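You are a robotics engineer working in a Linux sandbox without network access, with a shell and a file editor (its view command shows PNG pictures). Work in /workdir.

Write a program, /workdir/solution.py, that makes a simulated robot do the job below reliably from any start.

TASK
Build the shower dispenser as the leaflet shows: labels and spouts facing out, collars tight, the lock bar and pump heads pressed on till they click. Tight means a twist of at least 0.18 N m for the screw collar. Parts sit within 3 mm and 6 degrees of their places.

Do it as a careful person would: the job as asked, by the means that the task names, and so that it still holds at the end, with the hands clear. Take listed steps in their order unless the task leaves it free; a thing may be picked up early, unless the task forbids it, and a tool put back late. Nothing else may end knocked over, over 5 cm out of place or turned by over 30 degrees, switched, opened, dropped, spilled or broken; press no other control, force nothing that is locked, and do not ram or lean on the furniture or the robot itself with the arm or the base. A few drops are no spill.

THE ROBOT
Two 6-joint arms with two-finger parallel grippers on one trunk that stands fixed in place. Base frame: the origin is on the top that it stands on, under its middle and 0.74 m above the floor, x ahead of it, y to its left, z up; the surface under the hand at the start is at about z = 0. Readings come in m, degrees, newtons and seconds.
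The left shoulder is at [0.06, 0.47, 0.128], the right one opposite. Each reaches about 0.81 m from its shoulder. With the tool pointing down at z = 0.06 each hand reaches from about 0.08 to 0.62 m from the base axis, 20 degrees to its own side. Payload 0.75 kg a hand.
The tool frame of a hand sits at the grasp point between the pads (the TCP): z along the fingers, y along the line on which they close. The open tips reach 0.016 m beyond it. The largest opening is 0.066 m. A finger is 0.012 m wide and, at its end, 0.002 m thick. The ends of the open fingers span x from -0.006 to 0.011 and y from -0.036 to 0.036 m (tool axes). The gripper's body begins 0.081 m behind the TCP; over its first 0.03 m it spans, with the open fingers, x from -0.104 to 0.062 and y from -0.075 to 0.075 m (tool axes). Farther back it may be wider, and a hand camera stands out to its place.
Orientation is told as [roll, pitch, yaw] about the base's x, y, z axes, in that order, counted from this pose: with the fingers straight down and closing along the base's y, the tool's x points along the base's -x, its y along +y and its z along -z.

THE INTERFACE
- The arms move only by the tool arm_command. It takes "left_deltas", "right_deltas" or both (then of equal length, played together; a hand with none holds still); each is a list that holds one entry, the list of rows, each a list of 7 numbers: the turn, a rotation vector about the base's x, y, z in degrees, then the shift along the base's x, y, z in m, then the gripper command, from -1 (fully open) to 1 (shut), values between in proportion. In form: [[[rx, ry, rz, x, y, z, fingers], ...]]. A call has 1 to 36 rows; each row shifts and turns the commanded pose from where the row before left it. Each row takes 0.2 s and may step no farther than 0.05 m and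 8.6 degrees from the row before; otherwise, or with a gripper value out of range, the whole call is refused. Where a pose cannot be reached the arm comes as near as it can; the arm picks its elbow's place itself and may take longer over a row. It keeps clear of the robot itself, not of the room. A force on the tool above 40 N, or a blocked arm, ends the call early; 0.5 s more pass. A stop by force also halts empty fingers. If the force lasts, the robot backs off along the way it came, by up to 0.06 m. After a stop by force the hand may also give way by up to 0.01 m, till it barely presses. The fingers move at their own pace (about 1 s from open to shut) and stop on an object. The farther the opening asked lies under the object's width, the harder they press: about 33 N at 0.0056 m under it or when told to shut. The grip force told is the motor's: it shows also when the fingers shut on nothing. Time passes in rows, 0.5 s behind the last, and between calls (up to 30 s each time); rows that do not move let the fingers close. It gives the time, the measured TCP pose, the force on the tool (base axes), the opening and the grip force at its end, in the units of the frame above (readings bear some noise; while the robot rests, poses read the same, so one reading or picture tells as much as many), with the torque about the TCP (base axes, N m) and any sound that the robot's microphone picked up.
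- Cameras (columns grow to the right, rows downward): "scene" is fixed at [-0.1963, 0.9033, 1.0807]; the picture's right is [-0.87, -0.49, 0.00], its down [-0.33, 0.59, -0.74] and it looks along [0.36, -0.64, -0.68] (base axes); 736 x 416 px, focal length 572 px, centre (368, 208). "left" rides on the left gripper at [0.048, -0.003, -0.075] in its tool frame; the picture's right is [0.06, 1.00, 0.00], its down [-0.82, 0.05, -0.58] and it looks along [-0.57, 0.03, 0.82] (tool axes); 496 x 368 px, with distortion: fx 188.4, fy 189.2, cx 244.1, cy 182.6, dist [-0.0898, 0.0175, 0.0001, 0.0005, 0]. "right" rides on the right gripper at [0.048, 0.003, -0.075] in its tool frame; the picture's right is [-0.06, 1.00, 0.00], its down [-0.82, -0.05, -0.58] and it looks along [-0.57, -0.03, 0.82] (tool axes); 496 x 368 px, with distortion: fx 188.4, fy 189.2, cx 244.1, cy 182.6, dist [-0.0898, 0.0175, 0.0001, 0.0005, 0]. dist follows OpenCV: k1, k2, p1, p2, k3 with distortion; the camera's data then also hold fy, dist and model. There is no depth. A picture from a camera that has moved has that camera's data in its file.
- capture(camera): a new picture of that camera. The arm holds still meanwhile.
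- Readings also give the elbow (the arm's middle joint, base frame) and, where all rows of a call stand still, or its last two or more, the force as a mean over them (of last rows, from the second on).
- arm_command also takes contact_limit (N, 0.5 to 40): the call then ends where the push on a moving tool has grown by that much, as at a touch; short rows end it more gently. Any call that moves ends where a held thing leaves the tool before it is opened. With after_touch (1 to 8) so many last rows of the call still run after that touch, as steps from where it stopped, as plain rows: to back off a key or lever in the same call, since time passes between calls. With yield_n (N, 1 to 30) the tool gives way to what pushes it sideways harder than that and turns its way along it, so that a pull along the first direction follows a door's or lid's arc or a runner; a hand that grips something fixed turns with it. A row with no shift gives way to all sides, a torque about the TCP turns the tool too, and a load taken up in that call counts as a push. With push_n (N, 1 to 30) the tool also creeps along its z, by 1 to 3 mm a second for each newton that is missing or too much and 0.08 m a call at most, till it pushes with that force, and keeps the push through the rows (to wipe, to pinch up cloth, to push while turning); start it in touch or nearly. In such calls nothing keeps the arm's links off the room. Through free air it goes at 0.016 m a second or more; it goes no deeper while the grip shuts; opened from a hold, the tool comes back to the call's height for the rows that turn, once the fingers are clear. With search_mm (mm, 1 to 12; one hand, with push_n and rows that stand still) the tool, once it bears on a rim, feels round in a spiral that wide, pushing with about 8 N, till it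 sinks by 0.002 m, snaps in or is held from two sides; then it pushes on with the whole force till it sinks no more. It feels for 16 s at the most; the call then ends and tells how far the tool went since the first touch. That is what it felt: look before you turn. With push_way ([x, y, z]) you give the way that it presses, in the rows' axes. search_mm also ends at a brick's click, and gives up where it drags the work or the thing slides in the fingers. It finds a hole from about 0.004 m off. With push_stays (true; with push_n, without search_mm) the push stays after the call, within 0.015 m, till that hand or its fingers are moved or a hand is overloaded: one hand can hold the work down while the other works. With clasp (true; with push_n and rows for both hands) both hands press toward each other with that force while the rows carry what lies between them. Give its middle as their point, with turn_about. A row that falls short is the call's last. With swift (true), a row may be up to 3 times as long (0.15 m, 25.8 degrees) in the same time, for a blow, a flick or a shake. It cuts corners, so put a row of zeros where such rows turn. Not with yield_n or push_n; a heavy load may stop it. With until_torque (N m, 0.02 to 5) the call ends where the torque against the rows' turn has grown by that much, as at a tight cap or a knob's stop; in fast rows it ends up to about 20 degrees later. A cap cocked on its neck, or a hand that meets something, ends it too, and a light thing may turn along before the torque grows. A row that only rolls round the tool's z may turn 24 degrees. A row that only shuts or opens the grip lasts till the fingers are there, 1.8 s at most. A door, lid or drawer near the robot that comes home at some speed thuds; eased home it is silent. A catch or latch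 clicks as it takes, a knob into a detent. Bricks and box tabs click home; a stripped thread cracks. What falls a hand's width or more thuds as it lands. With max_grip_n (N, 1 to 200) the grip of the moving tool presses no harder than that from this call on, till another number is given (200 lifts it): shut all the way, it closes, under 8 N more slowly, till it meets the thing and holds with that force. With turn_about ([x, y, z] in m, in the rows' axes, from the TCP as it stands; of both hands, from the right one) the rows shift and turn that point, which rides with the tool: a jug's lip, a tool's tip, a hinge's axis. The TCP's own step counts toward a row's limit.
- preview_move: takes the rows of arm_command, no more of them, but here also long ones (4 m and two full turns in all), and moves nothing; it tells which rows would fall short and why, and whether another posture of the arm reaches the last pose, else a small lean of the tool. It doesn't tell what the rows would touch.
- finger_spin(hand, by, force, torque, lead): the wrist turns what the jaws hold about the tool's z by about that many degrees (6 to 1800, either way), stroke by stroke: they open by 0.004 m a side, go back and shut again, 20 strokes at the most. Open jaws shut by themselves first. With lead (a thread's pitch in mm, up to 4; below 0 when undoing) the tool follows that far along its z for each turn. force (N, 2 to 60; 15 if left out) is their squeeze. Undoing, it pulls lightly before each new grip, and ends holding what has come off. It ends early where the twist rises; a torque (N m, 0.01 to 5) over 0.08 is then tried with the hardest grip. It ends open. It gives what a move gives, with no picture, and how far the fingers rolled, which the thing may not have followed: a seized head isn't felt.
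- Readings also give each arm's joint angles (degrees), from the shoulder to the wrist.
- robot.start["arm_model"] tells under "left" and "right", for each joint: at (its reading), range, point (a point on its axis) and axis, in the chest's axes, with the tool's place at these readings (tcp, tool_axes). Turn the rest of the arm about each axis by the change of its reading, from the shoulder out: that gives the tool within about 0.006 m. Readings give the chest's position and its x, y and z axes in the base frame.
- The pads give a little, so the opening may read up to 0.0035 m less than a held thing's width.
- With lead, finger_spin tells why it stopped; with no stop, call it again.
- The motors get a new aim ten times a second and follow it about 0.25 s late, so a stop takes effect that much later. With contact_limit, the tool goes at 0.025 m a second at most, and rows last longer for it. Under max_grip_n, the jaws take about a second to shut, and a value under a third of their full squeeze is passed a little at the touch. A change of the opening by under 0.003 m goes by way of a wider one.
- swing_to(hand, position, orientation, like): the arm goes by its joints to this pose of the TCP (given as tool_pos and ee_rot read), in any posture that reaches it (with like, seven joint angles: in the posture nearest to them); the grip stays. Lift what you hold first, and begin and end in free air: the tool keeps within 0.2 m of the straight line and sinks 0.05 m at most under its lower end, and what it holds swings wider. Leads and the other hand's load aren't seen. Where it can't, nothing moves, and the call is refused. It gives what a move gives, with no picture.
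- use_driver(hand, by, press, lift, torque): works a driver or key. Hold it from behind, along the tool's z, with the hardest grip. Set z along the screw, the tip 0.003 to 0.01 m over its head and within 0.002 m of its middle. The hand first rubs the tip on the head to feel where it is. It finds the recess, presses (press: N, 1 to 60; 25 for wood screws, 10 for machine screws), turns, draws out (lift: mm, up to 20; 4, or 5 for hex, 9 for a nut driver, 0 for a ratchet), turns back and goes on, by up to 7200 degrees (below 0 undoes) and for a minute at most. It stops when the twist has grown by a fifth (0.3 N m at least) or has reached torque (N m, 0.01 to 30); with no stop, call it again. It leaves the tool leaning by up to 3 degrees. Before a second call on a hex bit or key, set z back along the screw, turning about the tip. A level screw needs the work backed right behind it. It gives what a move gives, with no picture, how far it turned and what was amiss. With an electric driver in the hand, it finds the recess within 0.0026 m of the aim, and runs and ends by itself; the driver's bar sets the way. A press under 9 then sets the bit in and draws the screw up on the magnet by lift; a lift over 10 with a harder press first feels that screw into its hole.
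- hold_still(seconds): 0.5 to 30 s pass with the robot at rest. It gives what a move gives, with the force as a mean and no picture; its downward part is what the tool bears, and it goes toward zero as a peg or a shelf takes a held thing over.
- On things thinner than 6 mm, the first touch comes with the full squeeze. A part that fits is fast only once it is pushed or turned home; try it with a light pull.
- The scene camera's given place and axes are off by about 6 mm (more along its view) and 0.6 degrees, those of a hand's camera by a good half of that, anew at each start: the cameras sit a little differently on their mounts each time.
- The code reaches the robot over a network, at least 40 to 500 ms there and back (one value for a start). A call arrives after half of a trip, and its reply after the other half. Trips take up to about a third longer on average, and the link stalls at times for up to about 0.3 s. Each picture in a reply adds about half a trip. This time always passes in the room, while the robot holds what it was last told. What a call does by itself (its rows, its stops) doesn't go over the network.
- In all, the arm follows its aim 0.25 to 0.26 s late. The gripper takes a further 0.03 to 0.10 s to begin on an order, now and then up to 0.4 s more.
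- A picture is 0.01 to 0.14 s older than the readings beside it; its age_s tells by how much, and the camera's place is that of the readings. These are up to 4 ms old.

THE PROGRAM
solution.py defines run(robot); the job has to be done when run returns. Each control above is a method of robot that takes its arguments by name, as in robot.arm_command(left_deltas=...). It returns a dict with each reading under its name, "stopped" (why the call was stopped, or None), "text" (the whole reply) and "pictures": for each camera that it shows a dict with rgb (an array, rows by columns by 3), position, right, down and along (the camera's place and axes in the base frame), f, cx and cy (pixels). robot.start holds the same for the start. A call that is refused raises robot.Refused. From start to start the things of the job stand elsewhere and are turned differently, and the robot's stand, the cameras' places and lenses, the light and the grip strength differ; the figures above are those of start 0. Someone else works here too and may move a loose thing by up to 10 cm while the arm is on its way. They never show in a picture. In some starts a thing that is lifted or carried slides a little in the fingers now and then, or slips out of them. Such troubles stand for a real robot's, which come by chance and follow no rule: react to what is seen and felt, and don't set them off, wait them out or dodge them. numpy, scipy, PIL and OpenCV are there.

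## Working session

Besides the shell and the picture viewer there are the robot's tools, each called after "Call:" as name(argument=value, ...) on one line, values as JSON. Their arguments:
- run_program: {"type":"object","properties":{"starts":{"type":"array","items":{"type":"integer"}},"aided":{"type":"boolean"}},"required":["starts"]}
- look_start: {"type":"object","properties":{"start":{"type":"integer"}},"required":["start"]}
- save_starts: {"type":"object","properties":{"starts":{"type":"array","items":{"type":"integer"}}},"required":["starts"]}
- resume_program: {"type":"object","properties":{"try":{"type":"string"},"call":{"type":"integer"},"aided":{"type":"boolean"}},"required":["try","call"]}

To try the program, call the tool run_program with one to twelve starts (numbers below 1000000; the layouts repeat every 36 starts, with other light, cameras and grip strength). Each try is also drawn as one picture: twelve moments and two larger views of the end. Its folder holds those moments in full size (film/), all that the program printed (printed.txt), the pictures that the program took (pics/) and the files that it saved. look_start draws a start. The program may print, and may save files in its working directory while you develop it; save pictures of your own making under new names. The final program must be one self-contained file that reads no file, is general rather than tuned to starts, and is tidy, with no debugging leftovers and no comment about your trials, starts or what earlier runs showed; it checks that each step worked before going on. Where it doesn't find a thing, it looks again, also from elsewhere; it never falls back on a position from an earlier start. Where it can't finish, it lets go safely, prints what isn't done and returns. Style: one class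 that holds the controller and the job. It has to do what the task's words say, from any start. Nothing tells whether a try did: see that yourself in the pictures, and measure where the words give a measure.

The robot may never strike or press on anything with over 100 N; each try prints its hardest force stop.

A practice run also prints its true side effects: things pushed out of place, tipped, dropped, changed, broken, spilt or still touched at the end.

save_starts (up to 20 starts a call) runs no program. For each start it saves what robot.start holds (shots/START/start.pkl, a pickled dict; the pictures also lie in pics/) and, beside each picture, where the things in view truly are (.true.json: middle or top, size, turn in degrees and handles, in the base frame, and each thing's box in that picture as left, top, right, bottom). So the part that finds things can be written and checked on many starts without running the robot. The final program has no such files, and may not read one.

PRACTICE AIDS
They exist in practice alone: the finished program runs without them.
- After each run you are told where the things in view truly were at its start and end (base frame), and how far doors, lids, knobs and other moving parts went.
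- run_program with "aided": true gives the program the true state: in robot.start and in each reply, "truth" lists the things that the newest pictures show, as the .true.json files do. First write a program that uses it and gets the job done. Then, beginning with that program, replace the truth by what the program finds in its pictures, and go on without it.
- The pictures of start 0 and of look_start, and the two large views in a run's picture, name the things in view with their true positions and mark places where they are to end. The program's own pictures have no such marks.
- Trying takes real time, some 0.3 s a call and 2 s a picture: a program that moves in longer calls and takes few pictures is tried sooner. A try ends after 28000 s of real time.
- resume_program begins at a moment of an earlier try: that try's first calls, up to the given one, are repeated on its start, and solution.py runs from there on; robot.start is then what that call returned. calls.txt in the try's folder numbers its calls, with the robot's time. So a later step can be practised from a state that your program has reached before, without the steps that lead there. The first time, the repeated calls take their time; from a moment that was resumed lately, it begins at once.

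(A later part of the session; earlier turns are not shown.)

```bash
cd /workdir; cat src/e_find.py src/f_plan.py
```

```text
# ----------------------------------------------------------------- finding

COLOURS = {"orange": "orange", "white": "pale", "green": "green"}
SHAPES = {"leaflet": leaflet_shape(), "rack": rack_shape(), "pump": pump_shape(), "rest": rest_shape(),
          **{name: bottle_shape(colour) for name, colour in COLOURS.items()},
          "bar": bar_shape(), "collar": collar_shape(), "head": head_shape()}
TABLE = (-0.06, 0.7, -0.76, 0.76)
AREAS = {"leaflet": (0.45, 0.8, -0.5, 0.5)}
GOOD_MATCH = 0.55
SLIDES = [(sink, swing) for swing in (0, 6, -6, 13, -13) for sink in (0, 0.004, 0.008, -0.003, 0.012)]
LABEL_WARMTH = {"orange": -0.45, "white": 0.11, "green": 0.3}


def on_table(shift, yaw=12 * DEG, lean=0.05 * DEG, height=0.0005):
    """Slack for a thing that stands on something level."""
    return np.array([lean, lean, yaw, shift, shift, height])


def facing(views, pose, limit=0.5, most=8):
    """The pictures that show a place from nearest."""
    def distance(view):
        return np.linalg.norm(view.pose[:3, 3] - pose[:3, 3]) + 0.1 * read_map(view.mask, project(view, pose[:3, 3]))
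    return sorted((view for view in views if distance(view) < limit
                   and (np.abs(project(view, pose[:3, 3]) - view.centre) < view.centre + 60).all()), key=distance)[:most]


def trial_poses(kind, pose):
    """Where to begin fitting a thing that a search put at this pose."""
    if kind == "bar":
        return [pose @ frame(z * UP, turn(1, roll * DEG)) for z, roll in ((0, 0), (0.013, 0), (0.007, 15), (0.007, -15))]
    step = SHAPES[kind].cell
    return [nudged(pose, np.array([0, 0, yaw * DEG, x * step, y * step, 0]))
            for yaw, x, y in ((0, 0, 0), (6, 1, 0), (-6, -1, 0), (-3, 0, 1), (3, 0, -1))]


def fit_thing(kind, pose, views, known):
    """The best fit of a thing's edges near a pose."""
    slack = on_table(0.008, 6 * DEG, 6 * DEG, 0.006) if kind == "bar" else on_table(2 * SHAPES[kind].cell)
    views, best = facing(views, pose, 0.65 if kind == "leaflet" else 0.5), None
    for start in trial_poses(kind, pose):
        fit = fit_pose(Record(shape=SHAPES[kind], pose=start), views, slack, known, (7, 5, 3.5, 2.5, 2, 1.5))
        if best is None or fit.match > best.match:
            best = fit
        if best.match > 0.7:
            break
    return Record(kind=kind, shape=SHAPES[kind], **vars(best))


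def convincing(thing):
    return thing.match > GOOD_MATCH and thing.seen > 0.4 * len(thing.shape.edges)


def coverage(view, points, things):
    """How well (0 to 1) a picture shows each point."""
    eye = view.pose[:3, 3]
    return (ramp(np.linalg.norm(points - eye, axis=1), 0.5, 0.3) * (1 - read_map(view.mask, project(view, points)))
            * ~hidden_by(gather(things), eye, points))


def find(kind, views, known, wanted):
    """Up to so many things of a kind that the pictures show, other than the known things."""
    masks, found = [cover_mask(view, known) for view in views], []
    for guess in search(SHAPES[kind], views, masks, AREAS.get(kind, TABLE), wanted + 3):
        if len(found) < wanted and guess.score > 0.25 and all(apart(guess.pose, one.pose) > 0.024 for one in found):
            thing = fit_thing(kind, guess.pose, views, known)
            if convincing(thing) and all(apart(thing.pose, one.pose) > 0.02 for one in found):
                found.append(thing)
    return found


def label_marks(bottle):
    """For each face of a bottle, points on its label, below it and above it."""
    across = np.linspace(-0.013, 0.013, 7)
    faces = bottle.pose @ upright((0, 0, 0), np.arange(4) * np.pi / 2)
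    return [[carry(face, lattice([-0.0255], across, heights))
             for heights in (np.linspace(0.066, 0.104, 8), [0.045, 0.052], [0.115, 0.118])] for face in faces], faces


def label_scores(bottle, views, known):
    """For each face of a bottle, how like a label it looks (0 to 1), or NaN where no picture tells."""
    blockers, scores = gather(known), np.full(4, np.nan)
    for k, (marks, face) in enumerate(zip(*label_marks(bottle))):
        points, values = np.vstack(marks), []
        for view in views:
            sight = view.pose[:3, 3] - marks[0].mean(0)
            size = -sight @ face[:3, 0] / (sight @ sight)
            if (size > 0.6 and read_map(view.mask, project(view, points)).mean() < 0.1
                    and hidden_by(blockers, view.pose[:3, 3], points).mean() < 0.1):
                on, below, above = (np.median(read_map(view.colours["warmth"], project(view, one))) for one in marks)
                values.append((ramp((on - (below + above) / 2) / LABEL_WARMTH[bottle.kind], 0, 1), size ** 2))
        if values:
            scores[k] = np.average([value for value, _ in values], weights=[weight for _, weight in values])
    return scores


def label_face(scores):
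    """The face that bears the label, if the scores settle it."""
    if (scores > 0.65).sum() == 1 and (scores > 0.5).sum() == 1:
        return int(np.nanargmax(scores))
    if (scores < 0.35).sum() == 3 and not (scores < 0.35).all():
        return int(np.argmin(scores < 0.35))
    return None


# ---------------------------------------------------------------- planning
# The arm and what it holds are modelled as balls: centre and radius.

OPEN = 0.066
PINCH = np.array([0.003, 0, 0.008])
HOVER = 0.04
BODY_BALLS = np.array([(0, y, -0.096, 0.022) for y in (-0.06, -0.03, 0, 0.03, 0.06)] + [
    (0.05, 0, -0.087, 0.019), (0.028, 0, -0.1, 0.018), (-0.08, 0, -0.124, 0.034), (-0.045, 0, -0.136, 0.032),
    (0, 0, -0.125, 0.042), (0, 0, -0.16, 0.046), (0, 0, -0.2, 0.05)])
FIXTURES = [Record(kind="fixture", pose=np.eye(4), shape=shape([], solids)) for solids in (
    [block(2, 2, -1, 0)], [cylinder(0.05, 0, 0.06), cylinder(0.035, 0, 1)],
    *([cylinder(0.08, 0, 0.012, *at[:2]), cylinder(0.058, 0, 0.15, *at[:2]), block(0.08, 0.045, 0, 0.06, at[0] - 0.08, at[1])]
      for at in SHOULDER.values()))]


def part(height, width, rise, balls, gates, yaws=np.arange(0, 360, 15), spins=False, clicks=False):
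    """How a part is handled: pinched at a height, from these sides; lifted by rise out of its seat.

    gates: the narrow places on its way down into the seat, each with the heights at which it begins
    and ends, the points of the part that must pass it, and how near they must come.
    spins: it fits its seat from any of its sides. clicks: it is pressed on.
    """
    leans = np.array([0, 10, 20, 30, 40, 50, 60, -15, -30]) * DEG
    grasps = tool_at(height * UP, np.array(yaws)[None] * DEG, leans[:, None]) @ frame(-PINCH)
    return Record(grasps=grasps.reshape(-1, 4, 4), sides=len(yaws), width=width, opening=min(width + 0.018, OPEN),
                  rise=rise, balls=np.array(balls, float), gates=gates, spins=spins, clicks=clicks)


FOOT, PIN_HOLES = np.zeros(3), lattice([0], [-POST_Y, POST_Y], [0])
BOTTLE_PART = part(0.136, 0.0256, 0.052, [(0, 0, z, 0.032) for z in (0.026, 0.05, 0.075, 0.1)],
                   [(0.045, 0.028, FOOT, 0.0009), (0.007, 0, FOOT, 0.004)])
PARTS = {**dict.fromkeys(COLOURS, BOTTLE_PART),
         "pump": part(0.0145, 0.0136, 0.137, [(0, 0, -0.003, 0.014)] + [(0, 0, z, 0.008) for z in np.linspace(-0.12, -0.02, 8)],
                      [(0.133, 0.115, TUBE_END * UP, 0.0015), (0.04, 0, FOOT, 0.002)], spins=True),
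         "collar": part(0.0115, 0.0344, 0.054, [(x, y, 0.009, 0.012) for x, y, _ in circle(0, 0.008, 4)],
                        [(0.051, 0.026, FOOT, 0.0012), (0.02, 0, FOOT, 0.0007)], spins=True),
         "bar": part(0.0085, 0.054, 0.068, [(x, y, 0.003, 0.011) for x, y, _ in lattice([-0.018, 0.018], np.linspace(-0.123, 0.123, 13), [0])],
                     [(0.028, 0, PIN_HOLES, 0.0008)], yaws=(90, 270), spins=True, clicks=True),
         "head": part(0.013, 0.0252, HOVER, [(0, 0, 0.011, 0.014), (-0.02, 0, 0.018, 0.006), (-0.032, 0, 0.018, 0.006)],
                      [(0.018, 0, FOOT, 0.0005)], yaws=[k + yaw for k in (0, 180) for yaw in range(-36, 37, 12)], clicks=True)}


def hand_balls(opening):
    z = np.array([15.5, 12.5, 9, 4, -2, -10, -20, -32, -46, -62, -76]) / 1000
    inner, outer = np.interp(z, [-0.045, -0.005], [0.005, 0]), np.interp(z, [-0.042, 0.017], [0.024, 0.0018])
    radius = (outer - inner) / 2
    back = np.interp(z, [-0.076, -0.052, 0.0154], [-0.018, -0.0237, -0.002]) + 0.7 * radius
    front = np.interp(z, [-0.076, -0.042, 0.0174], [0.021, 0.024, 0.009]) - 0.7 * radius
    return np.vstack([np.c_[x, side * (opening / 2 + inner + radius), z, radius]
                      for x in (back, front) for side in (-1, 1)] + [BODY_BALLS])


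def clearance(arm, joints, balls, things, far=0.03):
    """For each set of joint angles, the least gap (up to far) between the arm and some things."""
    elbow, wrist, tool = arm_chain(arm.hand, joints + arm.offsets)
    links = [elbow + (end - elbow) * share for end, shares in ((wrist, (0, 0.2, 0.4, 0.6, 0.8)), (SHOULDER[arm.hand], (0.2, 0.4)))
             for share in shares]
    points = carry(arm.foot, np.concatenate([carry(tool, balls[:, :3]), np.stack(links, 1)], 1).reshape(-1, 3))
    radii = np.tile(np.r_[balls[:, 3], [0.045] * len(links)], len(joints))
    gaps = np.full(len(points), far)
    for thing in things:
        corners = carry(thing.pose, np.vstack(thing.shape.hulls))
        low, high, near = corners.min(0) - far, corners.max(0) + far, np.flatnonzero(points[:, 2] - radii < corners[:, 2].max() + far)
        near = near[((points[near] + radii[near, None] > low) & (points[near] - radii[near, None] < high)).all(1)]
        if len(near):
            gaps[near] = np.minimum(gaps[near], distance_to(gather([thing]), points[near]) - radii[near])
    return gaps.reshape(len(joints), -1).min(1, initial=far)


def column_costs(arm, tools, opening, rise, things):
    """How awkward it is to come straight down from rise to each tool pose; infinite where it can't be."""
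    heights = np.r_[0, 0.012, np.linspace(0.026, rise, int(rise / 0.025) + 1)]
    joints = motor_joints(arm, frame(tools[:, None, :3, 3] + heights[:, None] * UP, tools[:, None, :3, :3]))
    margin = joint_margin(joints).min(1)
    usable = (margin > 3 * DEG) & (np.ptp(joints, axis=1).max(1) < 70 * DEG)
    costs = np.full(len(tools), np.inf)
    if usable.any():
        gaps = clearance(arm, joints[usable].reshape(-1, 6), hand_balls(opening), things).reshape(usable.sum(), -1)
        room = gaps[:, 1:].min(1)
        costs[usable] = np.where((gaps[:, 0] > -0.0012) & (room > 0.0015), 3 * ramp(room, 0.007, 0.0015), np.inf)
    lean = np.arccos(np.clip(-tools[:, 2, 2], -1, 1))
    return costs + (lean / (30 * DEG)) ** 2 + ramp(margin, 15 * DEG, 3 * DEG) + 0.2 * (joints[:, 0, 5] / np.pi) ** 2


def pair_grasps(handling, taking, leaving):
    """The cheapest cost of taking a part and leaving it, and the index of the grasp at each end."""
    sides = handling.sides if handling.spins else 1
    taking, leaving = taking.reshape(-1, sides), leaving.reshape(-1, sides)
    total = taking.min(1) + leaving.min(1)
    best = total.argmin()
    return total[best], best * sides + taking[best].argmin(), best * sides + leaving[best].argmin()


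def plan_path(arm, goal, balls, things, random):
    """The corners of a free path through joint space that keeps high where it can, or None."""
    ends = np.array([arm.joints, goal])
    poses = true_tool(arm, ends)
    end_room = clearance(arm, ends, balls, things)

    def free(joints):
        away = np.linalg.norm(true_tool(arm, joints)[:, None, :3, 3] - poses[:, :3, 3], axis=2)
        away += 0.03 * np.abs(joints[:, None] - ends).max(2)
        return clearance(arm, joints, balls, things) >= np.minimum((end_room - 0.003 + 0.12 * away).min(1), 0.022)

    for count in (150, 600):
        share = np.clip(random.uniform(-0.6, 1.6, (4 * count, 1)), 0, 1)
        middle = true_tool(arm, ends[0] + share * (ends[1] - ends[0]))
        shifts = random.normal(0, 0.06, (4 * count, 3)) * (1, 1, 0) + random.uniform(0, 0.3, (4 * count, 1)) * UP
        shifts += random.uniform(0, 0.4, (4 * count, 1)) ** 2 * 2 * (SHOULDER[arm.hand] - middle[:, :3, 3]) * (1, 1, 0)
        lifts = [raised(pose, height) for pose in poses for height in (0.02, 0.05, 0.09, 0.13, 0.17, 0.21)]
        nodes = motor_joints(arm, np.concatenate([lifts, shifted(middle, shifts)]))
        nodes = nodes[joint_margin(nodes) > 3 * DEG]
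        nodes = np.vstack([ends, nodes[free(nodes)][:count]])
        tools = true_tool(arm, nodes)
        low = ramp((carry(tools, balls[:, :3])[..., 2] - balls[:, 3]).min(1), 0.17, 0.12)
        offsets = tools[:, None, :3, 3] - tools[:, :3, 3]
        costs = (np.linalg.norm(offsets, axis=2) + 0.05 * np.linalg.norm(nodes[:, None] - nodes, axis=2) + 0.04
                 + 3 * np.maximum(low[:, None], low) * np.linalg.norm(offsets[..., :2], axis=2))
        passed = set()
        for _ in range(2 * count):
            before, route = dijkstra(costs, indices=1, return_predecessors=True)[1], [0]
            while before[route[-1]] >= 0:
                route.append(before[route[-1]])
            if len(route) == 1:
                break
            for a, b in zip(route, route[1:]):
                if (a, b) not in passed and not free(spaced(arm.hand, nodes[[a, b]], 0.008, 3 * DEG)).all():
                    costs[a, b] = costs[b, a] = 0
                    break
                passed.add((a, b))
            else:
                return nodes[route]
    return None


def choose_look(arm, lens, points, normals, things, balls, distance, random):
    """Joint angles from which the camera shows most of some points well, and how well (0 to 1).

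    lens is any picture of that camera; normals, where not zero, tell which way each point faces.
    """
    count = 3000
    aim = points[random.integers(len(points), size=count)]
    yaw, lean = random.uniform(-np.pi, np.pi, count), random.uniform(-15, 45, count) * DEG
    tools = tool_at(np.zeros((count, 3)), yaw, lean)
    cameras = tools @ arm.mount
    sight = unit(np.c_[random.uniform(-0.3, 0.3, count), random.uniform(-0.6, -0.1, count), np.ones(count)])
    eyes = aim - (cameras[:, :3, :3] @ sight[..., None])[..., 0] * distance * random.uniform(0.8, 1.7, (count, 1))
    tools[:, :3, 3] = eyes - cameras[:, :3, 3]
    joints = motor_joints(arm, tools)
    usable = np.flatnonzero((joint_margin(joints) > 6 * DEG) & (tools[:, 2, 3] > 0.17))[:250]
    if len(usable):
        usable = usable[clearance(arm, joints[usable], balls, things) > 0.025]
    blockers, best = gather(things), (None, 0)
    for k in usable:
        pixels = project(lens, carry(lens.pose @ inverse(tools[k] @ arm.mount), points))
        rays = eyes[k] - points
        span = np.linalg.norm(rays, axis=1)
        worth = (1 - read_map(lens.mask, pixels)) * np.minimum(distance / span, 1)
        worth *= np.where(normals.any(1), ramp((rays * normals).sum(1) / span, 0.15, 0.55), 1)
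        penalty = 1 - 0.03 * np.abs(joints[k] - arm.joints).max()
        if worth.mean() * penalty > best[1]:
            best = max(best, (joints[k], (worth * ~hidden_by(blockers, eyes[k], points)).mean() * penalty), key=lambda pair: pair[1])
    return best
```

```bash
cd /workdir; cat src/m_ctl.py src/n_see.py
```

```text
# ------------------------------------------------------ controller and job

PARKED = {hand: joints_for(hand, tool_at((0.3, 0.5 * side, 0.27), -90 * DEG * side)) for hand, side in SIDE.items()}
SURVEY = [(0.3, 0.5, 0.235, -90, 0), (0.3, 0.34, 0.235, -90, 0), (0.28, 0.18, 0.235, -90, 0), (0.27, 0.03, 0.235, -90, 0),
          (0.25, -0.04, 0.235, -85, 22), (0.2, 0.05, 0.27, -150, -15), (0.3, 0.1, 0.235, -170, 0), (0.2, 0.3, 0.235, -170, 0),
          (0.17, 0.22, 0.235, -20, 0), (0.27, 0.05, 0.235, 0, 0), (0.33, 0.1, 0.27, 0, 25), (0.42, 0.2, 0.235, 0, 10),
          (0.42, 0.45, 0.235, 0, 10), (0.22, 0.62, 0.25, 140, 0)]
INVENTORY = {"leaflet": 1, "rack": 1, "pump": 3, "rest": 1, "orange": 1, "green": 1, "white": 1, "bar": 1, "collar": 3, "head": 3}
BAYS = {"orange": BAY_PITCH, "white": 0.0, "green": -BAY_PITCH}
RELAY_COST = 3.0
TIGHT = 0.26


class Setback(Exception):
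    """A step did not work as planned."""


class DispenserBuilder:
    """Drives the two arms and builds the dispenser."""

    def __init__(self, robot):
        self.robot = robot
        self.arms = {hand: Record(hand=hand, offsets=np.zeros(6), mount=CAMERA_MOUNT[hand], foot=np.eye(4), table=None,
                                  lead=np.zeros(6), asked=OPEN, held=None) for hand in SIDE}
        self.things, self.views, self.sounds, self.built, self.last_seen = [], [], [], {}, {}
        self.random, self.restless = np.random.default_rng(0), 0.0
        self.note(robot.start)

    # -- readings

    def note(self, reading):
        """Takes in a reply's readings. Gives why the call was stopped, if it was."""
        self.reading = reading
        for hand, arm in self.arms.items():
            axes = Rotation.from_euler("xyz", reading[hand + "_ee_rot"], degrees=True).as_matrix() @ TOOL_DOWN
            arm.joints = joints_for(hand, frame(reading[hand + "_tool_pos"], axes))
            arm.opening, arm.force = reading[hand + "_opening"], np.array(reading[hand + "_force"])
            arm.twist = abs(reading[hand + "_torque"][2])
        self.sounds += [str(reading["heard"])] if reading.get("heard") else []
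        return reading.get("stopped")

    def heard(self, sound):
        return any(sound in one for one in self.sounds)

    def tool(self, arm):
        return true_tool(arm, arm.joints)

    def picture(self, arm):
        shot = self.robot.capture(camera=arm.hand)["pictures"][arm.hand]
        left, _, right = np.linalg.svd(np.c_[shot["right"], shot["down"], shot["along"]])
        told = frame(shot["position"], left @ right) @ inverse(CAMERA_MOUNT[arm.hand])
        view = Record(hand=arm.hand, image=shot["rgb"].astype(np.float32), joints=joints_for(arm.hand, told),
                      opening=arm.opening, dist=np.array(shot["dist"]), focal=np.array([shot["f"], shot["fy"]]),
                      centre=np.array([shot["cx"], shot["cy"]]))
        settle_view(view, arm)
        if arm.table is not None:
            view.colours = colour_maps(view.image, arm.table)
        return view

    # -- motion

    def anchor(self, arm, joints=None):
        """Aims an arm by an absolute command (by default where it is), so that its aim is known."""
        if joints is None:
            joints = arm.joints + np.mean(joint_slack(arm.hand, arm.joints), 0)
        pose = tool_pose(arm.hand, joints)
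        angles = Rotation.from_matrix(pose[:3, :3] @ TOOL_DOWN).as_euler("xyz", degrees=True)
        try:
            self.note(self.robot.swing_to(hand=arm.hand, position=pose[:3, 3].tolist(), orientation=angles.tolist(),
                                          like=np.insert(joints / DEG, 2, 0).tolist()))
            arm.lead = joints - arm.joints
        except self.robot.Refused:
            arm.lead = np.clip(arm.lead, *joint_slack(arm.hand, arm.joints))

    def follow(self, arm, path, **options):
        """Runs the joints through a path, a row for each entry, leading them by their slack."""
        path = np.vstack([arm.joints, path])
        low, high = joint_slack(arm.hand, path)
        leads = [arm.lead]
        for step, below, above in zip(np.diff(path, axis=0), low[1:], high[1:]):
            leads.append(np.where(step > 0.03 * DEG, above, np.where(step < -0.03 * DEG, below, np.clip(leads[-1], below, above))))
        return self.aim(arm, np.vstack([path[0] + leads[1], path[1:] + leads[1:]]), **options)

    def aim(self, arm, aims, **options):
        """Sends the joints' aim through some values, a row for each, and keeps track of its lead."""
        aims = np.vstack([arm.joints + arm.lead, aims])
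        poses = tool_pose(arm.hand, np.vstack([aims[0]] + [spaced(arm.hand, pair, 0.047, 8.3 * DEG)[1:] for pair in zip(aims, aims[1:])]))
        stopped = self.send(arm, [step_between(a, b) for a, b in zip(poses, poses[1:])] + [np.zeros(6)], **options)
        if not stopped:
            arm.lead = aims[-1] - arm.joints
        return stopped

    def send(self, arm, steps, **options):
        """Sends steps of the commanded pose, with the fingers at the opening last asked for."""
        rows = [[*(step[:3] / DEG).tolist(), *step[3:].tolist(), float(np.clip(1 - 2 * arm.asked / OPEN, -1, 1))]
                for step in steps]
        for first in range(0, len(rows), 36):
            stopped = self.note(self.robot.arm_command(**{arm.hand + "_deltas": [rows[first:first + 36]]}, **options))
            if stopped:
                arm.lead = np.zeros(6)
            if arm.held is not None and (arm.opening < 0.003 or "left the tool" in (stopped or "")):
                thing, arm.held = arm.held, None
                thing.pose = self.tool(arm) @ arm.hold
                self.lose(thing, f"the {thing.kind} slipped out of the fingers")
            if stopped:
                return stopped
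        return None

    def glide(self, arm, pose, pace=0.012, **options):
        """Moves the tool straight to a pose, or as far as it reaches, so many metres in each row."""
        start = self.tool(arm)
        step = step_between(start, pose)
        rows = int(np.ceil(max(np.linalg.norm(step[3:]) / pace, np.linalg.norm(step[:3]) / (5 * DEG), 1)))
        path = motor_joints(arm, np.array([nudged(start, step * (k + 1) / rows) for k in range(rows)]))
        path = path[:np.cumprod(joint_margin(path) > min(joint_margin(arm.joints), 0) - 2 * DEG).sum()]
        return self.follow(arm, path, **options) if len(path) else None

    def correct(self, arm, pose, point=PINCH):
        """Takes one careful step toward a pose, judged at a point of the tool."""
        point = np.reshape(point, (-1, 3)).mean(0)
        now = self.tool(arm) @ frame(point)
        error = step_between(now, pose @ frame(point))
        sinking = abs(error[5]) > 0.0018
        weights = 1 / np.array([DEG, DEG, DEG, 0.0002, 0.0002, 0.0003 if sinking else 0.001])
        damping = 1 / (np.array([1, 3, 3, 1.5, 3, 3] if sinking else [1, 0.25, 0.3, 1.5, 1, 3]) * DEG)
        slope = weights[:, None] * np.array([step_between(now, true_tool(arm, arm.joints + 1e-5 * one) @ frame(point)) / 1e-5
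                                             for one in np.eye(6)]).T
        change = np.linalg.solve(slope.T @ slope + np.diag(damping ** 2), slope.T @ (error * weights * [0.7, 0.7, 0.7, 0.7, 0.7, 1]))
        low, high = joint_slack(arm.hand, arm.joints)
        slack = np.where(change > 0, np.maximum(high - arm.lead, 0), np.minimum(low - arm.lead, 0))
        change += slack * (0.5 * ramp(np.abs(change), 0.03 * DEG, 0.1 * DEG) + 0.4 * ramp(np.abs(change), 0.2 * DEG, 0.6 * DEG))
        return self.aim(arm, arm.joints + arm.lead + np.outer([0.5, 1], change))

    def miss(self, arm, pose, point=PINCH):
        """How far a point of the tool is from where a pose would put it: sideways, and above it."""
        error = np.reshape(carry(self.tool(arm), point) - carry(pose, point), (-1, 3))
        return np.linalg.norm(error[:, :2], axis=1).max(), error[:, 2].mean()

    def settle(self, arm, pose, point=PINCH, within=0.0006, tries=6):
        for _ in range(tries):
            aside, above = self.miss(arm, pose, point)
            if aside < within and abs(above) < 0.002:
                return
            self.correct(arm, pose, point)

    def lower(self, arm, pose, point=PINCH, stride=0.004):
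        """Steers down to a pose in short strides till it is there or held up. Gives the height left."""
        stalls = 0
        while stalls < 2:
            above = self.miss(arm, pose, point)[1]
            if above < 0.0008 or self.correct(arm, raised(pose, max(above - stride, min(above - 0.002, 0))), point):
                break
            stalls = stalls + 1 if above - self.miss(arm, pose, point)[1] < 0.0006 else 0
        return self.miss(arm, pose, point)[1]

    def press(self, arm, force, **options):
        """Pushes straight down with a force."""
        self.send(arm, np.zeros((3 if options else 10, 6)), push_n=force, push_way=[0, 0, -1], **options)
        arm.lead = np.zeros(6)

    def roll(self, arm, angle, pace, sink=0.0, **options):
        """Rolls the tool by so much in each row while it sinks. Gives why it was stopped, if it was."""
        shares = np.linspace(0, 1, int(np.ceil(abs(angle) / pace)) + 1)[1:, None]
        path = motor_joints(arm, shifted(self.tool(arm), -sink * shares * UP))
        path[:, 5:] += angle * shares
        return self.follow(arm, path, **options)

    def shut_fingers(self, arm, force=200):
        arm.asked = 0
        self.send(arm, [np.zeros(6)], max_grip_n=force)

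    def open_fingers(self, arm, opening):
        """Opens the fingers; the robot may shift the arm's aim as it lets go, so that is set anew."""
        arm.asked = opening
        self.send(arm, [np.zeros(6)], max_grip_n=200)
        self.anchor(arm)

    def rise(self, arm, height):
        self.glide(arm, raised(self.tool(arm), height))

    def obstacles(self, but=None):
        return FIXTURES + [thing for thing in self.things if thing is not but]

    def balls(self, arm):
        """The hand, with what it holds."""
        if arm.held is None:
            return hand_balls(max(arm.opening, arm.asked))
        balls = PARTS[arm.held.kind].balls
        return np.vstack([hand_balls(arm.opening), np.c_[carry(arm.hold, balls[:, :3]), balls[:, 3]]])

    def sweep(self, arm, corners, pace=0.036):
        """Goes from corner to corner through joint space."""
        for corner in corners:
            if self.follow(arm, spaced(arm.hand, [arm.joints, corner], pace, pace / 0.036 * 7 * DEG)[1:]):
                raise Setback(f"the {arm.hand} arm was stopped on its way")
            if np.abs(arm.lead - np.clip(arm.lead, *joint_slack(arm.hand, arm.joints))).max() > 2.5 * DEG:
                self.anchor(arm)

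    def travel(self, arm, joints):
        """Goes round all known things to some joint angles; the other arm makes room first."""
        for other in self.arms.values():
            if other is not arm and np.abs(other.joints - PARKED[other.hand]).max() > 10 * DEG:
                self.travel_alone(other, PARKED[other.hand])
        self.travel_alone(arm, joints)

    def travel_alone(self, arm, joints):
        corners = plan_path(arm, joints, self.balls(arm), self.obstacles(arm.held), self.random)
        if corners is None:
            raise Setback(f"the {arm.hand} arm finds no free way")
        self.sweep(arm, corners[1:], 0.036 if arm.held is None else 0.026)

    # -- seeing

    def survey(self):
        """Looks over the table with both hands, calibrates the arms and finds the things."""
        for arm in self.arms.values():
            self.anchor(arm, PARKED[arm.hand])
        for arm in self.arms.values():
            side, views = SIDE[arm.hand], []
            for x, y, z, yaw, lean in SURVEY:
                self.sweep(arm, [joints_for(arm.hand, tool_at((x, y * side, z), yaw * side * DEG, lean * DEG))])
                views.append(self.picture(arm))
            self.sweep(arm, [PARKED[arm.hand]])
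            arm.table = np.median([table_colour(view.image) for view in views], 0)
            arm.fingers = sight_fingers(views[:7]) or sight_fingers(views)
            if arm.fingers is None:
                raise Setback(f"the {arm.hand} camera does not show its fingers")
            arm.mount, arm.lens = inverse(arm.fingers.seen), views[0]
            for view in views:
                view.colours = colour_maps(view.image, arm.table)
                settle_view(view, arm)
            self.views += views
        self.cradle = calibrate_on_cradle(self.arms, self.views)[0]
        if self.cradle is None:
            raise Setback("the cradle was not found")
        self.add(self.cradle)
        for kind in INVENTORY:
            self.collect(kind)

    def add(self, thing, seat=None):
        thing.seat, thing.faced, thing.turned = seat, False, 0.0
        self.things.append(thing)

    def lose(self, thing, why):
        """Forgets where a thing is, and the pictures that show where it was."""
        self.things = [other for other in self.things if other is not thing]
        self.built = {place: other for place, other in self.built.items() if other is not thing}
        self.last_seen[thing.kind], self.views = thing.pose, []
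        raise Setback(why)

    def every(self, *kinds):
        return [thing for thing in self.things if thing.kind in kinds]

    def loose(self, kind):
        return [thing for thing in self.every(kind) if all(thing is not other for other in self.built.values())]

    def collect(self, kind):
        """Adds what the pictures show of the things of a kind that are still missing."""
        for pose, seat in self.free_seats(kind) if len(self.every(kind)) < INVENTORY[kind] else []:
            thing = fit_thing(kind, pose, self.views, self.things)
            if convincing(thing) and thing.match > 0.65 and apart(thing.pose, pose) < 0.005:
                self.add(thing, seat)
        if kind != "pump" and len(self.every(kind)) < INVENTORY[kind]:
            for thing in find(kind, self.views, self.things, INVENTORY[kind] - len(self.every(kind))):
                self.add(thing)

    def seek(self, kind):
        """Looks for a missing thing: round the place where it was last, then all over the table."""
        points = lattice(np.arange(*TABLE[:2], 0.02), np.arange(*TABLE[2:], 0.02), [0.012])
        points = points[distance_to(gather(self.obstacles()), points) > 0.004]
        odds, known = np.full(len(points), 0.004), len(self.every(kind))
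        if kind in self.last_seen:
            odds += np.exp(-np.linalg.norm(points[:, :2] - self.last_seen[kind][:2, 3], axis=1) / 0.05)
        for view in self.views:
            odds *= 1 - 0.8 * coverage(view, points, self.obstacles())
        for _ in range(24):
            self.collect(kind)
            if len(self.every(kind)) > known:
                return
            view = self.look_at(self.random.choice(points, 80, p=odds / odds.sum()))
            odds *= 1 - 0.8 * coverage(view, points, self.obstacles())
        raise Setback(f"the {kind} was not found")

    def look(self, arm):
        """Takes a picture and keeps it among the recent ones."""
        view = self.picture(arm)
        if arm.held is None:
            self.views = self.views[-34:] + [view]
        return view

    def look_at(self, points, normals=(0, 0, 0), distance=0.2):
        """Pictures some points from the best place that a free hand can reach."""
        normals = np.broadcast_to(normals, points.shape)
        options = [(arm, *choose_look(arm, arm.lens, points, normals, self.obstacles(), hand_balls(OPEN), distance, self.random))
                   for arm in self.arms.values() if arm.held is None]
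        arm, joints, worth = max(options, key=lambda option: option[2])
        if worth == 0:
            raise Setback("no hand can look there")
        arm.asked = OPEN
        self.travel(arm, joints)
        return self.look(arm)

    def face(self, bottle):
        """Finds a bottle's label, by further looks if need be, and turns its frame to suit."""
        for _ in range(4):
            scores = label_scores(bottle, self.views, self.things)
            marks, faces = label_marks(bottle)
            if label_face(scores) is not None:
                bottle.pose, bottle.faced = faces[label_face(scores)], True
                return
            unsure = np.flatnonzero(~(scores < 0.35)) if not (scores < 0.35).all() else range(4)
            self.look_at(np.vstack([np.vstack(marks[k])[::9] for k in unsure]),
                         np.vstack([np.tile(-faces[k, :3, 0], (len(np.vstack(marks[k])[::9]), 1)) for k in unsure]))
        raise Setback(f"the {bottle.kind} bottle's label was not found")

    def sight(self, thing, view, held=None):
        """Where one picture puts a thing, going from the thing that it sits on."""
        others = [other for other in self.things if other is not thing]
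        pose, slack = thing.pose, on_table(0.004, 5 * DEG, 0.3 * DEG, 0.0008)
        if thing.kind in ("cradle", "rack"):
            slack = on_table(0.002, 0.4 * DEG, 0.3 * DEG, 0.0015)
        elif thing.seat is not None:
            under = self.sight(thing.seat, view)
            if under.match > 0.5 and under.seen > 15:
                pose = under.pose @ inverse(thing.seat.pose) @ pose
            slack = on_table(0.002, 3 * DEG, 0.7 * DEG, 0.0006)
        elif thing.kind == "bar":
            slack = on_table(0.004, 3 * DEG, 2 * DEG, 0.002)
        return fit_pose(Record(shape=thing.shape, pose=pose), [view], slack, others, (9, 6, 4, 3, 2, 1.5, 1.5))

    def confirm(self, thing, view):
        """Updates a thing's pose from a picture, or from a second one. It is lost if neither shows it."""
        fit = self.sight(thing, view)
        if fit.match < GOOD_MATCH or fit.seen < 12:
            fit = self.sight(thing, self.look_at(carry(thing.pose, thing.shape.edges[:, :3]), distance=0.15))
        if fit.match < GOOD_MATCH:
            self.lose(thing, f"the {thing.kind} is not where it was put")
        thing.pose = fit.pose

    def sight_held(self, arm, view):
        """Finds how a thing is held, which changes if it slides, from a picture of the hand's camera."""
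        thing, pinch, best = arm.held, view.tool @ frame(PINCH), None
        lever = np.kron(np.eye(2), pinch[:3, :3])
        lever[3:, :3] = np.cross(pinch[:3, :3].T, (view.tool @ arm.hold)[:3, 3] - pinch[:3, 3]).T
        slack = lever @ np.diag(np.array([1 * DEG, 3 * DEG, 2 * DEG, 0.002, 0.0007, 0.0015]) ** 2) @ lever.T
        for sink, swing in SLIDES:
            pose = raised(pinch @ frame(axes=turn(1, swing * DEG)) @ frame(-PINCH) @ arm.hold, -sink)
            fit = fit_pose(Record(shape=thing.shape, pose=pose), [view], slack, reaches=(10, 7, 5, 3.5, 2.5, 2, 1.5))
            if best is None or fit.match > best.match + 0.04:
                best = fit
            if best.match > 0.8:
                break
        if best.match > 0.45:
            arm.hold = inverse(view.tool) @ best.pose
        thing.pose = view.tool @ arm.hold
        return best
```

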